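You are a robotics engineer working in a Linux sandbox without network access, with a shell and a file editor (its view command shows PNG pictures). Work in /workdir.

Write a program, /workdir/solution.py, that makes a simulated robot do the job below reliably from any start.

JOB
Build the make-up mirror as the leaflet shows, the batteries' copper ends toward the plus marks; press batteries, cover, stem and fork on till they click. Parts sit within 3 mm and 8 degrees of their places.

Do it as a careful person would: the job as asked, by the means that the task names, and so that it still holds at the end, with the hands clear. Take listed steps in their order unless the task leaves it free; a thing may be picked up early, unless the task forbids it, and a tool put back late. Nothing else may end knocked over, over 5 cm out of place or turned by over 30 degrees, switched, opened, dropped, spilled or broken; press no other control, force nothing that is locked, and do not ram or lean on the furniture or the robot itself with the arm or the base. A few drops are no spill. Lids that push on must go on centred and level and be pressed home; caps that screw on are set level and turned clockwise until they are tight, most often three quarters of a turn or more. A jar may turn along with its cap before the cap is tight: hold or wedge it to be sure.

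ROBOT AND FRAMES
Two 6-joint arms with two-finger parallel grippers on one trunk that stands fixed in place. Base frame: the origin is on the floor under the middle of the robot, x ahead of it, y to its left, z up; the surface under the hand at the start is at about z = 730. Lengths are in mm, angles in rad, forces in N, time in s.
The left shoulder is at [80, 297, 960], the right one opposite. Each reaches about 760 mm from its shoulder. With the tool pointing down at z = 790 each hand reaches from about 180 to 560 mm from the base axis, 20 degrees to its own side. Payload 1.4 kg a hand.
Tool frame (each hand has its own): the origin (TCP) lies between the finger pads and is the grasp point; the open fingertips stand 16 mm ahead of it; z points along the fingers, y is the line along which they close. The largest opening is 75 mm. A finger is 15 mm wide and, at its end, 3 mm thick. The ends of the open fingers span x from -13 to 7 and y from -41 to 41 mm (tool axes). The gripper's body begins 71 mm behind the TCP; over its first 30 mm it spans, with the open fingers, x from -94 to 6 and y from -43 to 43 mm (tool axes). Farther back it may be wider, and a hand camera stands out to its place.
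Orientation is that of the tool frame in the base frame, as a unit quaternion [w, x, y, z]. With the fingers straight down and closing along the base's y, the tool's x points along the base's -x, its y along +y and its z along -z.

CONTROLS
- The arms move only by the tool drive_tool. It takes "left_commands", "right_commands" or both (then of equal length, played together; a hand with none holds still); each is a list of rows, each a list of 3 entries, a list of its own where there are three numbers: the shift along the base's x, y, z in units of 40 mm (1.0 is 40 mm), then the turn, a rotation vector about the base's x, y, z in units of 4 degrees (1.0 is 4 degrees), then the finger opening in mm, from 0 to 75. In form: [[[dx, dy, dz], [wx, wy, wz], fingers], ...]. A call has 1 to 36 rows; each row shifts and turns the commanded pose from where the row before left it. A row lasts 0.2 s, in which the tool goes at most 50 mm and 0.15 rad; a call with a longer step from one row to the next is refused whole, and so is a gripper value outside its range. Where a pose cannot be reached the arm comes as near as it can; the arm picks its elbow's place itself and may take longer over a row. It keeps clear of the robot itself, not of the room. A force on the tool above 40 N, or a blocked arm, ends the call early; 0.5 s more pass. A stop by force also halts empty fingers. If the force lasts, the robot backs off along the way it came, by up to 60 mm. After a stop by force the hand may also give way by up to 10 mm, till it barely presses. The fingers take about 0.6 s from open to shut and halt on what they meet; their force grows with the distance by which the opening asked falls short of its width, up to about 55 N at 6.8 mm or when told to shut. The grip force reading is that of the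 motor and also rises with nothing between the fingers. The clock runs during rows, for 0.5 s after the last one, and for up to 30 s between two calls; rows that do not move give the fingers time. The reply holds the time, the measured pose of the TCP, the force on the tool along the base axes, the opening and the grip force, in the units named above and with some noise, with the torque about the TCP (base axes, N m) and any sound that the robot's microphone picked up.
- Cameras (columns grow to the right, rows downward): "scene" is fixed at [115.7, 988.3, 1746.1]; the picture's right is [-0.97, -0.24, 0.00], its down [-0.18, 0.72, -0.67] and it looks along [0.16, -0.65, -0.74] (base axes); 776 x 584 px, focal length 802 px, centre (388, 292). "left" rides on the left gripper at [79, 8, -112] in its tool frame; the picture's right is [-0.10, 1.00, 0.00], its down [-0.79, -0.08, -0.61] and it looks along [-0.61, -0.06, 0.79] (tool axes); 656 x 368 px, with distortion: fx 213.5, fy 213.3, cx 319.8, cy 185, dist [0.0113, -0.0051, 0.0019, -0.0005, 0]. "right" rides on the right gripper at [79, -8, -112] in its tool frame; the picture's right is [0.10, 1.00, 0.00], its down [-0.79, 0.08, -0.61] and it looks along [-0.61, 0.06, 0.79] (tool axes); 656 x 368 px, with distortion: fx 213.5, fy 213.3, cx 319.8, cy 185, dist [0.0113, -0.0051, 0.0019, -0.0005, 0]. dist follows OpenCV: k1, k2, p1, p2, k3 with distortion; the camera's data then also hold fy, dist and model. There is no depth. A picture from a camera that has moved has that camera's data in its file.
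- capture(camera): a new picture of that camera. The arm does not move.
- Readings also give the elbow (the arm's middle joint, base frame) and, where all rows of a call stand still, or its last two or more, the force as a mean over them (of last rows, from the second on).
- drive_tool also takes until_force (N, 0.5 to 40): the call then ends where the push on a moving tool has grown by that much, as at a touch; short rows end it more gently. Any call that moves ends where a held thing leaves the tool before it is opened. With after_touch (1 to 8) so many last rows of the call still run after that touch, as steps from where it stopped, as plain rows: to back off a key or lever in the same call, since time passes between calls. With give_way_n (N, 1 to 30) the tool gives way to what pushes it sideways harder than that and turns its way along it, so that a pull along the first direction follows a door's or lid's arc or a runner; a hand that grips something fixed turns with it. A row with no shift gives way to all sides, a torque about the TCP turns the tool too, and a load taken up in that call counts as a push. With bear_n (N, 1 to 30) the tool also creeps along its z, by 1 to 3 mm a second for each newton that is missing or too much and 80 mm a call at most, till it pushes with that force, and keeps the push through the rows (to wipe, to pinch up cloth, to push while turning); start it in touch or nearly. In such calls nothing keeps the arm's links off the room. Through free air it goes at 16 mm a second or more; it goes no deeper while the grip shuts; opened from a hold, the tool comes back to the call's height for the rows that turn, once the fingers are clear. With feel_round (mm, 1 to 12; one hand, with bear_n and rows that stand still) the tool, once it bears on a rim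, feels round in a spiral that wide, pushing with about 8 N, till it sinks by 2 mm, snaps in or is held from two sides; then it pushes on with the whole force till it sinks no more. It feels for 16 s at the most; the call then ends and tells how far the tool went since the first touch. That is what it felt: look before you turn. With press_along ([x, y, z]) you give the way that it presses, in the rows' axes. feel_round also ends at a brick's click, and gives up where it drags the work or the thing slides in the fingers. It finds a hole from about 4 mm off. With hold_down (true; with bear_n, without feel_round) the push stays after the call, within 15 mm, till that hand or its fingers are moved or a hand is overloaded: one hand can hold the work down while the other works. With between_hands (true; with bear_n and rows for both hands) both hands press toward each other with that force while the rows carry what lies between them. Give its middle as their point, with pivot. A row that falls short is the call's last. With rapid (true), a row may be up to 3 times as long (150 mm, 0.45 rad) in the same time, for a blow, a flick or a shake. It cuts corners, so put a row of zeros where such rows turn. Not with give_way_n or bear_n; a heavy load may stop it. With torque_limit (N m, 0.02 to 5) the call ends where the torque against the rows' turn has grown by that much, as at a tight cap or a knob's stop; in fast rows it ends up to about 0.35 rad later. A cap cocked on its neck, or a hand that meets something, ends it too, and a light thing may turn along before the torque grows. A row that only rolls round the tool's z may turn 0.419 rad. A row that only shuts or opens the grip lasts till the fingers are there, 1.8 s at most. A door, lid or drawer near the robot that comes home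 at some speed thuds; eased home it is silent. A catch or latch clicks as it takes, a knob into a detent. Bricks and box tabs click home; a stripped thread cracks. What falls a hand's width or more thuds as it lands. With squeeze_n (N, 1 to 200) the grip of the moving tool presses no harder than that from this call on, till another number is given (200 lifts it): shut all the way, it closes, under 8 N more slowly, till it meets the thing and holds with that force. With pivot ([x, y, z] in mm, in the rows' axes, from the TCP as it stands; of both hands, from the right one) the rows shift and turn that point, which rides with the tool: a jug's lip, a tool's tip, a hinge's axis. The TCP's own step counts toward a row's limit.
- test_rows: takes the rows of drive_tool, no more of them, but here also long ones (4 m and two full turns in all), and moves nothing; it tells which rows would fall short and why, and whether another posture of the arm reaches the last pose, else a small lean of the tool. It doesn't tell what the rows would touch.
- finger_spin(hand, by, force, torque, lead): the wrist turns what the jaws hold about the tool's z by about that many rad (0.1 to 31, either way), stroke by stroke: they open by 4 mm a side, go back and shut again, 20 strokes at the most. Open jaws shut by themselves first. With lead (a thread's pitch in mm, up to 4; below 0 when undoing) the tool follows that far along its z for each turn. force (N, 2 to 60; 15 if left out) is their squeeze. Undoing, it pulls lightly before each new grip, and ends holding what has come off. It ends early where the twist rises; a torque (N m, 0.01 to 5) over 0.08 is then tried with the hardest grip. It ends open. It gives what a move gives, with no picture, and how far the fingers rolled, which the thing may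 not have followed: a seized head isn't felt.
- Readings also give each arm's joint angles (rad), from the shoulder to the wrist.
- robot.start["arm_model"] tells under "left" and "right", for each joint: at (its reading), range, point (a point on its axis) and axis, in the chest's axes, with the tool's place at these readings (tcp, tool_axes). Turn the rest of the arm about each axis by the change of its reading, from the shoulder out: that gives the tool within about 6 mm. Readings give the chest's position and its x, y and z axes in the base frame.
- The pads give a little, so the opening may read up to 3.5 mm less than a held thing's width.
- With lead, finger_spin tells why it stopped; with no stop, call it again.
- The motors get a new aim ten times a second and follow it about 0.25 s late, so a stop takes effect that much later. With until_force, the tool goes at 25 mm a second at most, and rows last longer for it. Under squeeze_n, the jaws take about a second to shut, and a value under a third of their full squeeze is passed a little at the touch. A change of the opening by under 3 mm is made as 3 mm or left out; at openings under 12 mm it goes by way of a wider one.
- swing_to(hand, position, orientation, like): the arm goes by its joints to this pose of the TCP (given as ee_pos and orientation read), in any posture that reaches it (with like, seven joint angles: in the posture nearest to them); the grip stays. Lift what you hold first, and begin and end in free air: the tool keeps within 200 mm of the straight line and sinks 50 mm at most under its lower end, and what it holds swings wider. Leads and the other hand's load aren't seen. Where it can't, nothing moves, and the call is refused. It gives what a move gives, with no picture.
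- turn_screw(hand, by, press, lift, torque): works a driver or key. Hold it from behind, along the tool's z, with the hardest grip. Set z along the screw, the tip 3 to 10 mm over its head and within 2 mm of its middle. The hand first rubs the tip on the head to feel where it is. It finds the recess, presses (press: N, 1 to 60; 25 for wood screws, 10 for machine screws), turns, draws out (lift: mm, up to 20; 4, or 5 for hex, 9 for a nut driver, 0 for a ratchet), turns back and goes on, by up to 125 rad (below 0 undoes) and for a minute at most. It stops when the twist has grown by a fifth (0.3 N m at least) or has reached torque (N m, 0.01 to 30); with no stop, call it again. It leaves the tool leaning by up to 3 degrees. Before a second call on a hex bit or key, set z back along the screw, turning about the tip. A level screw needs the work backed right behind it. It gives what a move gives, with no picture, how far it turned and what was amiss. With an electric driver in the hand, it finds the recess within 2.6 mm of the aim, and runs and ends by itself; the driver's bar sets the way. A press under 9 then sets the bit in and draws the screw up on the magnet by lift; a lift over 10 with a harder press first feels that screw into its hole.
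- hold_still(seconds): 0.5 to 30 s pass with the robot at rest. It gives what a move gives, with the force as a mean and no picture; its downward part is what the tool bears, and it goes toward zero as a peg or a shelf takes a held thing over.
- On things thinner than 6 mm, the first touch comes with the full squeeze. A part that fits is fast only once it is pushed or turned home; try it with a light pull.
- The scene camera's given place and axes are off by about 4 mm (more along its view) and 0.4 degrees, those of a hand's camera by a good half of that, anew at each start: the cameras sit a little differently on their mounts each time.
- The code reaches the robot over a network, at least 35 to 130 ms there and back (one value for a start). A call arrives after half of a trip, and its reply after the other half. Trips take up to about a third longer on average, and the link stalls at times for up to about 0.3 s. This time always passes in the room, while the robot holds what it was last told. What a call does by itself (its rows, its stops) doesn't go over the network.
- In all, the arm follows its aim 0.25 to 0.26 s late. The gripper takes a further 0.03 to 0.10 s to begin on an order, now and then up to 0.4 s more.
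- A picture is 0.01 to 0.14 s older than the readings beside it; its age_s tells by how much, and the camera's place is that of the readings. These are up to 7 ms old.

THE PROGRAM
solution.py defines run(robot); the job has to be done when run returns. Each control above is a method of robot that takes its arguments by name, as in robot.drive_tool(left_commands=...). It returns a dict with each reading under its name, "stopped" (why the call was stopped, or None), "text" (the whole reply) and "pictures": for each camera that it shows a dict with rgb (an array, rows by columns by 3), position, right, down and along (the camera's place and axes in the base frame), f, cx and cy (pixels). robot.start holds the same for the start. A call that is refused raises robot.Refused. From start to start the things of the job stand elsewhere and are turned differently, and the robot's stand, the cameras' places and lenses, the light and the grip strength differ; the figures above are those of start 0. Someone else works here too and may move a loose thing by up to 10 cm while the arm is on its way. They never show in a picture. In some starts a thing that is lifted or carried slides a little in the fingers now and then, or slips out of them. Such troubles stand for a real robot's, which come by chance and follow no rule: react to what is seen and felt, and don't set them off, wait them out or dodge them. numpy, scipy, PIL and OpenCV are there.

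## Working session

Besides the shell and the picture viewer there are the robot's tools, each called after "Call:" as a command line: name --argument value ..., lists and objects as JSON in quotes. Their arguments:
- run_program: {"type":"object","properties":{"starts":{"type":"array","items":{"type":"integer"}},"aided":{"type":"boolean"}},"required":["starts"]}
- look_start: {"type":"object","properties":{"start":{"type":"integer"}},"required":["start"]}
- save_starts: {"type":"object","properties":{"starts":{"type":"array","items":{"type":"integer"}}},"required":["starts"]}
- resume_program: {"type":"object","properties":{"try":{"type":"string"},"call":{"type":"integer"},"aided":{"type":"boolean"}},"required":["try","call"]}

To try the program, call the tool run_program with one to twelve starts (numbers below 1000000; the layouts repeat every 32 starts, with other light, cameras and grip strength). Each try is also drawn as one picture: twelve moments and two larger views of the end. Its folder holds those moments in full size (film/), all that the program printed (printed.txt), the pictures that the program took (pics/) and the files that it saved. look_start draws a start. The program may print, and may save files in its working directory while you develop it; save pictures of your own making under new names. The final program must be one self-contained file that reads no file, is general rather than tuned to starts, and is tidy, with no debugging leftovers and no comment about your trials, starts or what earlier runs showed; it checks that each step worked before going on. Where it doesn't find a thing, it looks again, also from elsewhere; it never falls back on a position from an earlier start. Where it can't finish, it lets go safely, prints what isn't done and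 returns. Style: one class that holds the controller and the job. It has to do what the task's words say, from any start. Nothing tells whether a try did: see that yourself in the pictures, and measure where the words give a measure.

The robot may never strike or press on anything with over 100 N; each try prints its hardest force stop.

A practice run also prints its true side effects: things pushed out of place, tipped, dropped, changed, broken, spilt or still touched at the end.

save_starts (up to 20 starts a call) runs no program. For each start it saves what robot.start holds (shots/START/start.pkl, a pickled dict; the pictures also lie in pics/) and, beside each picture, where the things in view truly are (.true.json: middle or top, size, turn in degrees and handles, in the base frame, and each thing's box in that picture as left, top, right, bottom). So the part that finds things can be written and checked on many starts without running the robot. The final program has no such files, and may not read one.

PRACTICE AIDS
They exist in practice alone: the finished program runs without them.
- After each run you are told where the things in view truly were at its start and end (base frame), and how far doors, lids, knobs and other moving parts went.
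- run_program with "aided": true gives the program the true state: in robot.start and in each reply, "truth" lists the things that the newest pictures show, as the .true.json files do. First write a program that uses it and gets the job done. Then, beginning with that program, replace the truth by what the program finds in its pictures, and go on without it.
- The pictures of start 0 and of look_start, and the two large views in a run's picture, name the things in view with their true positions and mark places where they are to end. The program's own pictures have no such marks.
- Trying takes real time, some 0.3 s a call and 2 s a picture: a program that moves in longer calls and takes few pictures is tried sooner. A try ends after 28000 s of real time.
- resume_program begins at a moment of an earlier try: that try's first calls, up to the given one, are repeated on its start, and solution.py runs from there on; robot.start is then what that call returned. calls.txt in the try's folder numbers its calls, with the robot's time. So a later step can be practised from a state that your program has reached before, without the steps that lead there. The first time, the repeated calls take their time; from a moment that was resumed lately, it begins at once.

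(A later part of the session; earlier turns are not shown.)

```bash
cd /workdir && ls && wc -l src/*.py
```

```text
__pycache__
build.sh
cache
chk.py
ck.py
dev.py
dv.py
ed
end.py
ex1.py
final.sh
ld.py
main.py
mont.py
mv.py
near.py
o1.txt
o2.txt
old
pics
px.pkl
resume.txt
runs
s_back.py
s_job.py
s_take.py
shots
solution.py
src
start0
sv.py
t1.py
t10.py
t11.py
t12.py
t13.py
t2.py
t20.py
t21.py
t22.py
t3.py
t30.py
t31.py
t32.py
t33.py
t4.py
t40.py
t41.py
t42.py
t43.py
t44.py
t45.py
t46.py
t47.py
t48.py
t49.py
t5.py
t50.py
t51.py
t52.py
t53.py
t54.py
t55.py
t56.py
t57.py
t58.py
t59.py
t6.py
t60.py
t61.py
t62.py
t63.py
t64.py
t65.py
t66.py
t67.py
t68.py
t69.py
t7.py
t70.py
t71.py
t72.py
t73.py
t74.py
t75.py
t76.py
t77.py
t78.py
t79.py
t8.py
t80.py
t81.py
t82.py
t83.py
t84.py
t85.py
t86.py
t87.py
t88.py
t89.py
t9.py
t90.py
t91.py
t92.py
t93.py
t94.py
t95.py
tab.py
top.py
tr.py
truth.pkl
v
zoom.py
   213 src/a_geo.py
   297 src/b_shapes.py
   365 src/c_vision.py
   377 src/d_motion.py
   229 src/e_look.py
   174 src/f_plan.py
   312 src/g_hand.py
    67 src/h_job.py
  2034 total
```

```bash
cd /workdir && cat src/g_hand.py
```

```text
    # ------------------------------------------------------------ taking and letting go

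    def grip(self, hand, opening, **options):
        self.send(hand, [], opening, rest=3, **options)

    def relax(self, hand):
        """Stops an arm from pushing or pulling."""
        self.send(hand, [self.order_for(hand, self.posture(hand), 0)])

    def farthest(self, hand, poses):
        """The posture for the last of the tool poses that the arm can take with as much room as at the first."""
        q = backward(hand, poses)
        room = self.clearance(hand, q, alone=True)
        return q[max(np.flatnonzero((self.leeway(hand, q) > -0.04) & (room > min(room[0] - 1, 15))), default=0)]

    def grasp(self, name, move, squeeze):
        """Shuts the fingers on a part as planned; tells whether they did. If it lies otherwise than planned for, it is left."""
        hand, in_part = move.hand, inverse(self.where(name)) @ move.tool

        def tool(back=0.0):
            T = self.where(name) @ in_part
            return T @ shift(z=-back - self.sunk(name, T, np.array(move.opening)))

        self.opening[hand] = move.opening
        self.failed_holds.append(move)
        self.travel(hand, self.farthest(hand, tool(steps(BACK, BACK + 20, 10))), move.opening)
        self.loosen(name, spread((1, 1, 0.2), (0.3, 0.3, 1)))
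        for _ in range(2):
            if self.look(hand, name).shows[name] is False:
                self.failed_holds.pop()
                raise self.lose(name, 'is not where it was')
            if norm(untwist(inverse(move.tool) @ tool()) / spread(9, 11)) > 1:
                self.failed_holds.pop()
                return False
            if norm((tool(24) - self.tool(hand))[:3, 3]) > 7:
                self.glide(hand, tool(24))
        self.trim(hand, tool(24), tool(8), (3, np.clip((move.opening - move.hold['width']) / 5, 1.3, 2.2), 5))
        self.glide(hand, tool(), free=False)
        short = (inverse(self.tool(hand)) @ tool())[2, 3]
        if short > 2.5:
            self.glide(hand, tool(-min(short / 2, 3)), free=False)
        self.grip(hand, 0, squeeze_n=squeeze)
        return True

    def take(self, name, move):
        """Picks a part up as planned and checks that the fingers have it."""
        hand, kind, how = move.hand, PARTS[name], HANDLING[PARTS[name]]
        squeeze, spare = (LOOSE_GRIP, 14) if kind == 'mirror' else (how.squeeze, 3.5)
        if not self.grasp(name, move, squeeze):
            return
        self.hold, self.taken_at, self.taken_from = move.hold.copy(), self.tool(hand), self.where(name)
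        if not max(self.hold['width'] - 4.5, 0.8) < self.gap(hand) < self.hold['width'] + spare:
            self.grip(hand, move.opening)
            raise self.lose(name, 'was missed by the fingers')
        off = untwist(inverse(self.tool(hand)) @ self.where(name) @ move.hold['pose']) * (1, 0, 1, 0, 1, 0)
        self.put(name, kind, self.tool(hand) @ twist(off) @ inverse(self.hold['pose']), spread((1, 0.4, 1), (1.5, 2.5, 1.5)), hand, self.tool(hand))
        self.trail[hand][-1], self.trail_doubt[hand][-1], self.trail_doubt[hand][:, -1] = how.weight, 0, 0
        self.trail_doubt[hand][-1, -1] = (0.4 * how.weight) ** 2
        if kind == 'mirror' and self.gap(hand) < self.hold['width'] + 0.8:
            self.grip(hand, 0, squeeze_n=how.squeeze)
        try:
            self.withdraw(hand, shift(z=how.frees + steps(0, 20, 5)) @ self.tool(hand))
        finally:
            if self.held(hand) == 'mirror':
                self.clear_rack(hand)
        self.look_at_held(name)

    def clear_rack(self, hand):
        """Checks that the mirror has come out of its rack. Fingers that took it aslant grip it firmly only then."""
        self.loosen('mirror', spread((0, 0, 6), 0))
        self.look_at_held('mirror')
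        if (self.where('mirror') - self.where('board') @ RACKED)[2, 3] < 14:
            self.glide(hand, self.taken_at, free=False)
            self.let_go('mirror', 'board', spread((2, 2, 6), 4), self.where('board') @ RACKED)
            raise Failure('the mirror sticks in its rack')
        self.grip(hand, 0, squeeze_n=HANDLING['mirror'].squeeze)

    def draw_board(self, swing):
        """Swings the board's end toward the robot by the mirror in its rack, bit by bit, watching how far its middle goes."""
        self.draws += 1
        holds = pinches(shift(z=47) @ DOWN, 14, steps(-30, 30, 15), 6)
        pick = self.picks('right', 'mirror', self.where('mirror'), holds, (steps(-32, 32, 4), (0,)))
        if not len(pick.holds):
            raise Failure('the mirror is out of reach')
        hand, k, start = pick.hand, np.argmin(pick.holds['cost']), self.where('board')
        if not self.grasp('mirror', Record(hand=hand, hold=pick.holds[k], tool=pick.tools[k], opening=pick.openings[k]), 40):
            return
        on_board = inverse(start) @ self.tool(hand)
        for ahead in steps(1, swing + 4, 1):
            before = self.tool(hand)
            self.glide(hand, start @ swung(ahead) @ on_board, free=False)
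            went = norm((self.tool(hand) - before)[:2, 3]) / norm((swung(1) @ RACK - RACK)[:2, 3])
            self.reckon_moved('board', swung(went))
            self.loosen('board', went * spread((2, 2, 0), (0, 0, 0.5)))
            self.look(hand)
            if untwist(inverse(start) @ self.where('board'))[5] < -swing * DEG or self.board_gone() > MOST_DRAWN:
                break
        self.relax(hand)
        self.grip(hand, pick.openings[k])
        self.withdraw(hand, self.tool(hand) @ shift(z=-steps(25, BACK, 10)))
        self.loosen('board', spread((2, 2, 0), (0, 0, 0.5)))
        self.inspect('mirror')

    def withdraw(self, hand, poses):
        self.glide(hand, forward(hand, self.farthest(hand, poses)), 7.0, free=False)

    def lose(self, name, why):
        """Notes that a thing has to be looked for, unless it is held, and returns the failure that says why."""
        if not self.in_hand(name):
            self.lost.add(name)
        return Failure('the %s %s' % (name, why))

    def check_grip(self, name):
        if self.gap(self.things[name].anchor) < max(self.hold['width'] - 6, 0.8):
            self.put(name, PARTS[name], settled(self.floor(), PARTS[name], self.where(name)), spread(9, 9), 'board')
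            raise self.lose(name, 'slipped out of the fingers')

    def look_at_held(self, name, *others):
        """Makes sure that a part is still in the hand and sees how it lies there, in a view that is returned."""
        hand = self.things[name].anchor
        self.check_grip(name)
        self.loosen(name, 0.12 * SLIDE, self.tool(hand))
        return self.look(hand, *others, name)

    def let_go(self, name, anchor, doubt, T):
        """Opens the fingers and draws them back from a part that is then taken to have the pose T."""
        hand, kind = self.things[name].anchor, PARTS[name]
        self.put(name, kind, T, doubt, anchor)
        self.grip(hand, min(self.gap(hand) + HANDLING[kind].leave + 1, 75))
        self.withdraw(hand, self.tool(hand) @ shift(z=-steps(25, BACK, 10)))

    def holding_at(self, name, T):
        """The tool's pose at which the held part has the pose T."""
        return T @ inverse(self.on_anchor(name))

    def set_down(self, name, spot):
        """Lays the held part on the board."""
        hand, over = self.things[name].anchor, HANDLING[PARTS[name]].frees + 4
        self.travel(hand, self.farthest(hand, self.holding_at(name, shift(z=over + steps(0, 20, 10)) @ spot)))
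        self.look_at_held(name)
        self.glide(hand, self.holding_at(name, shift(z=over) @ spot))
        self.glide(hand, self.holding_at(name, shift(z=-3) @ spot), 3.0, free=False)
        self.let_go(name, 'board', spread((2, 2, 1), 3), settled(self.floor(), PARTS[name], self.where(name)))
        if not self.look(hand, name).shows[name]:
            self.lost.add(name)

    # ------------------------------------------------------------ fitting

    def seat_near(self, name):
        """Of the poses in which a part sits right, that which is turned least from how it is."""
        seats = self.seats(name)
        return seats[np.argmin(norm(untwist(inverse(seats) @ self.where(name))[:, 3:]))]

    def offset(self, name):
        """How far a part is from its seat, along and about the seat's axes."""
        on, place = self.seat_of[name]
        frame = self.where(on) @ place
        return untwist(inverse(frame) @ self.where(name) @ inverse(self.seat_near(name)) @ frame)

    def over_seat(self, name, height, turned=0.0, aside=(0, 0)):
        """The tool's pose at which the held part is so high over its seat."""
        return self.holding_at(name, shift(*aside, height) @ self.seat_near(name) @ turn(2, turned))

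    def support(self, name):
        """The parts on which a part's seat rests, from the lowest up."""
        on = self.seat_of[name][0]
        return (*self.support(on), on) if on in PARTS else ()

    def second_eye(self, name):
        """Brings the free hand's camera to where it shows the held part and its seat from the side; tells whether it could."""
        hand, kind = self.things[name].anchor, PARTS[name]
        points = np.vstack([surface_balls(kind, T)[:, :3] for T in (self.seat_near(name), self.where(name))])
        points = points[norm(points - self.seat_near(name)[:3, 3]) < (80 if kind == 'mirror' else 50)]
        eye = (self.tool(hand) @ self.eye(hand))[:3, 3]
        return self.watch(other_hand(hand), name, points[::1 + len(points) // 30], 150, 300, 15 * DEG, 60 * DEG, [eye])

    def jiggle(self, name, force):
        """Bears on the held part lightly, with half that force circling sideways, so that it slips down the bevels of its seat."""
        hand = self.things[name].anchor
        q, around = self.posture(hand), self.random.uniform(0, 2 * PI) + np.arange(10) * PI / 4
        J = jacobian(hand, q, self.where(name)[:3, 3])[:3]
        torques = np.c_[np.r_[np.cos(around), 0] / 2, np.r_[np.sin(around), 0] / 2, -np.ones(11)] @ J
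        self.send(hand, [self.order_for(hand, q, np.tanh(9 * t / (norm(J.T) + 20))) + force * t / STIFFNESS for t in torques])

    def peck(self, name, turned, aside):
        """Lowers the held part gently toward its seat; tells whether it went in. If not, it is lifted again."""
        hand, how = self.things[name].anchor, HANDLING[PARTS[name]]
        above = self.over_seat(name, how.rim + 6, turned, aside)
        self.glide(hand, above, 4.0)
        self.trim(hand, above, shift(z=how.rim) @ self.seat_near(name), (1.2, 1.2, 5))
        self.glide(hand, self.over_seat(name, how.caught - 3, turned, aside), 4.0, free=False)
        for force, below in ((2.5, how.rim + 5), (3, how.rim + 1), (5, how.rim - 2.5)):
            if how.caught < self.offset(name)[2] < below and norm(self.offset(name)[:2]) < 4:
                self.jiggle(name, force)
        if self.offset(name)[2] < how.caught and norm(self.offset(name)[:2]) < 4:
            self.glide(hand, self.over_seat(name, -3, turned), 4.0, free=False)
            if self.offset(name)[2] > how.rests:
                self.jiggle(name, 4)
            if self.offset(name)[2] < how.rests + 1.5:
                return True
        self.glide(hand, self.over_seat(name, how.rim + HOVER), free=False)
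        return False

    def insert(self, name, goal):
        """Brings the held part into its seat, as far as it goes without force; tells whether it went in."""
        hand, how = self.things[name].anchor, HANDLING[PARTS[name]]
        support, watched = self.support(name), False
        self.travel(hand, self.farthest(hand, self.holding_at(name, shift(z=how.rim + HOVER + steps(0, 20, 10)) @ goal)))
        for attempt, turned in enumerate(STEM_TURNS):
            self.loosen('base', spread((0.4, 0.4, 0), (0, 0, 0.2)))
            views = [self.look_at_held(name, *support)]
            if attempt == 0:
                self.glide(hand, self.over_seat(name, how.rim + HOVER))
                views.append(self.look(hand, *support, name))
            unsure = attempt > 0 or name in ('stem', 'fork', 'mirror') or not (views[-1].shows.get('base') and views[-1].shows[name])
            if unsure and (not watched or attempt % 3 == 1):
                watched = self.second_eye(name) or watched
            if watched:
                views.append(self.look(other_hand(hand), *support, name))
            base, seat = ([view.shows.get(thing) for view in views] for thing in ('base', self.seat_of[name][0]))
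            if not any(base) and (False in base or not any(seat)):
                raise self.lose('base', 'is not where it was')
            if self.peck(name, turned * DEG * (name == 'stem'), self.random.normal(size=2) * 0.25 * attempt):
                return True
        return False

    def press(self, hand, point, most):
        """Presses down at a point, harder step by step, until it clicks, the point slips or the force is the most allowed.
        The arm is so soft that it has to be told to go far beyond the point."""
        local = carry(inverse(self.tool(hand)), point[None])
        goals = self.order[hand] + np.outer([f for f in PRESSES if f <= most], self.leaning(hand, self.posture(hand), point))
        for goal in goals:
            room = self.clearance(hand, self.posture(hand, goal)[None], hand_balls(hand, 0), {}, give=500)[0]
            if self.heard_click or room < -10 or (goal != within_range(goal)).any():
                break
            if not self.send(hand, [goal], rest=2) or norm(carry(self.tool(hand), local)[0, :2] - point[:2]) > 6:
                break
        self.relax(hand)

    def push_home(self, name):
        """Presses a part that lies in its seat with the shut fingertips."""
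        def over(height, tool):
            return shift(*self.where(name)[:3, 3]) @ shift(z=HANDLING[PARTS[name]].top + height) @ tool

        way, lean, spin = grid(steps(0, 330, 30), steps(0, 50, 5), steps(0, 345, 15))
        tools = turn(2, way * DEG) @ turn(1, lean * DEG) @ turn(2, spin * DEG) @ DOWN @ shift(-2, 0, -16)
        options = []
        for hand in HANDS:
            costs = 0.02 * lean + self.random.uniform(0, 1, len(lean)) * (self.finishing_tries - 1)
            costs, j = self.cheapest(hand, over(7, tools)[None], np.zeros((1, len(tools))), costs[None], HOVER, self.scenery())
            options.append((costs[0], hand, tools[j[0]]))
        cost, hand, tool = min(options, key=lambda option: option[0])
        if np.isinf(cost):
            raise Failure('no hand can press the %s' % name)
        self.travel(hand, self.farthest(hand, over(HOVER + steps(0, 20, 10), tool)), 0)
        self.look(hand, *self.support(name), name)
        self.glide(hand, over(7, tool))
        self.trim(hand, over(7, tool), over(7, np.eye(4)), (1.5, 1.5, 5))
        self.glide(hand, over(-3, tool), 3.0, free=False)
        self.press(hand, carry(self.tool(hand), np.array([[2, 0, 16]]))[0], PRESSES[-1])
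        self.glide(hand, over(HOVER, tool), free=False)
        self.withdraw(hand, self.tool(hand) @ shift(z=-steps(10, 30, 10)))

    def seat(self, name, goal):
        """Puts the held part into its seat and presses on it as hard as the hold bears. If it won't go in, it is put back."""
        hand, how = self.things[name].anchor, HANDLING[PARTS[name]]
        self.heard_click, self.finishing_tries = False, 0
        if not self.insert(name, goal):
            self.put_back(name)
            raise Failure('the %s does not go into its seat' % name)
        self.press(hand, self.where(name)[:3, 3], how.bears)
        self.let_go(name, self.seat_of[name][0], spread(1, 1.5), self.where(name))
        if how.top and not self.heard_click:
            self.look(hand, *self.support(name), name)

    def hang_back(self):
        """Hangs the held mirror in its rack. If it won't go in, it is kept in the hand."""
        in_fork, self.seat_of['mirror'] = self.seat_of['mirror'], ('board', RACKED)
        with suppress(Failure):
            if self.insert('mirror', self.seat_near('mirror')):
                self.relax(self.things['mirror'].anchor)
                self.let_go('mirror', 'board', spread(2, 4), self.seat_near('mirror'))
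        self.seat_of['mirror'] = in_fork

    def put_back(self, name, for_good=False):
        """Returns the held part to where it was taken."""
        if name == 'mirror':
            self.hang_back()
        if self.in_hand(name) and (for_good or name != 'mirror'):
            as_it_lay = np.isfinite(self.strain(self.things[name].anchor, self.holding_at(name, self.taken_from), HOVER))
            self.set_down(name, self.taken_from if as_it_lay else self.taken_at @ self.on_anchor(name))

    def sits_within(self, name, place, angle):
        return (np.abs(self.offset(name)) < spread(place, angle)).all()

    def finish(self, name):
        """Presses a part that lies in its seat until it has clicked or, if it is not one that clicks, checks how it sits."""
        kind = PARTS[name]
        self.finishing_tries += 1
        if HANDLING[kind].top:
            if not self.heard_click:
                self.push_home(name)
            if self.heard_click:
                on, place = self.seat_of[name]
                self.put(name, kind, self.where(on) @ place, spread(0.4, 0.7), on, self.where(on) @ place)
                return self.done.add(name)
        if not self.inspect(name, *self.support(name)):
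            raise self.lose(name, 'is not where it was left')
        if HANDLING[kind].top or not self.sits_within(name, (3, 3, 2.5), (7.8, 2, 2) if kind == 'mirror' else (3, 3, 180)):
            raise Failure('the %s is not home' % name)
        self.done.add(name)
```

```bash
cd /workdir && cat src/h_job.py
```

```text
    # ------------------------------------------------------------ the job

    def back_off(self):
        """Takes each hand that is close to something away from it."""
        for hand in HANDS:
            if self.clearance(hand, self.posture(hand)[None], alone=True)[0] < 12:
                away, T = steps(0, BACK, 15), self.tool(hand)
                with suppress(Failure):
                    self.withdraw(hand, shift(z=away) @ T if self.held(hand) else T @ shift(z=-away))

    def advance(self, name):
        """Takes the next step toward having a part in its seat."""
        in_hand = self.in_hand(name)
        if in_hand:
            self.check_grip(name)
        for lost in ('base', name):
            if lost in self.lost:
                return self.find(lost)
        if not in_hand and (self.heard_click or self.finishing_tries < 3 and self.sits_within(name, (4, 4, 8), 12)):
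            return self.finish(name)
        move = self.plan_move(name)
        swing = 0 if in_hand else self.best_swing(name, move.cost)
        if swing:
            return self.draw_board(swing)
        if np.isinf(move.cost):
            if in_hand:
                self.put_back(name)
            raise self.lose(name, 'cannot be moved by either hand')
        if not in_hand:
            self.take(name, move)
        elif move.seated:
            self.seat(name, move.goal)
        else:
            self.set_down(name, move.goal)

    def install(self, name):
        """Gets a part into its seat, trying anew after each trouble."""
        self.failed_holds, self.heard_click, self.finishing_tries, troubles = [], False, 0, []
        for _ in range(60):
            try:
                self.advance(name)
            except Failure as trouble:
                troubles.append(str(trouble))
                self.back_off()
            if name in self.done:
                return
            if len(troubles) > 11 or sum('not found' in trouble for trouble in troubles) > 2:
                break
        raise Failure('; '.join(dict.fromkeys(troubles)))

    def build(self):
        try:
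            self.take_stock(self.survey())
            for name in PARTS:
                self.install(name)
            self.done.remove('dish')
            self.install('dish')
        except Exception as trouble:
            print('Giving up: %s.' % trouble)
        for hand in HANDS:
            with suppress(Failure, self.robot.Refused):
                if self.held(hand):
                    self.put_back(self.held(hand), for_good=True)
                self.park(hand)
        if PARTS.keys() - self.done:
            print('Not fitted: %s.' % ', '.join(name for name in PARTS if name not in self.done))
```

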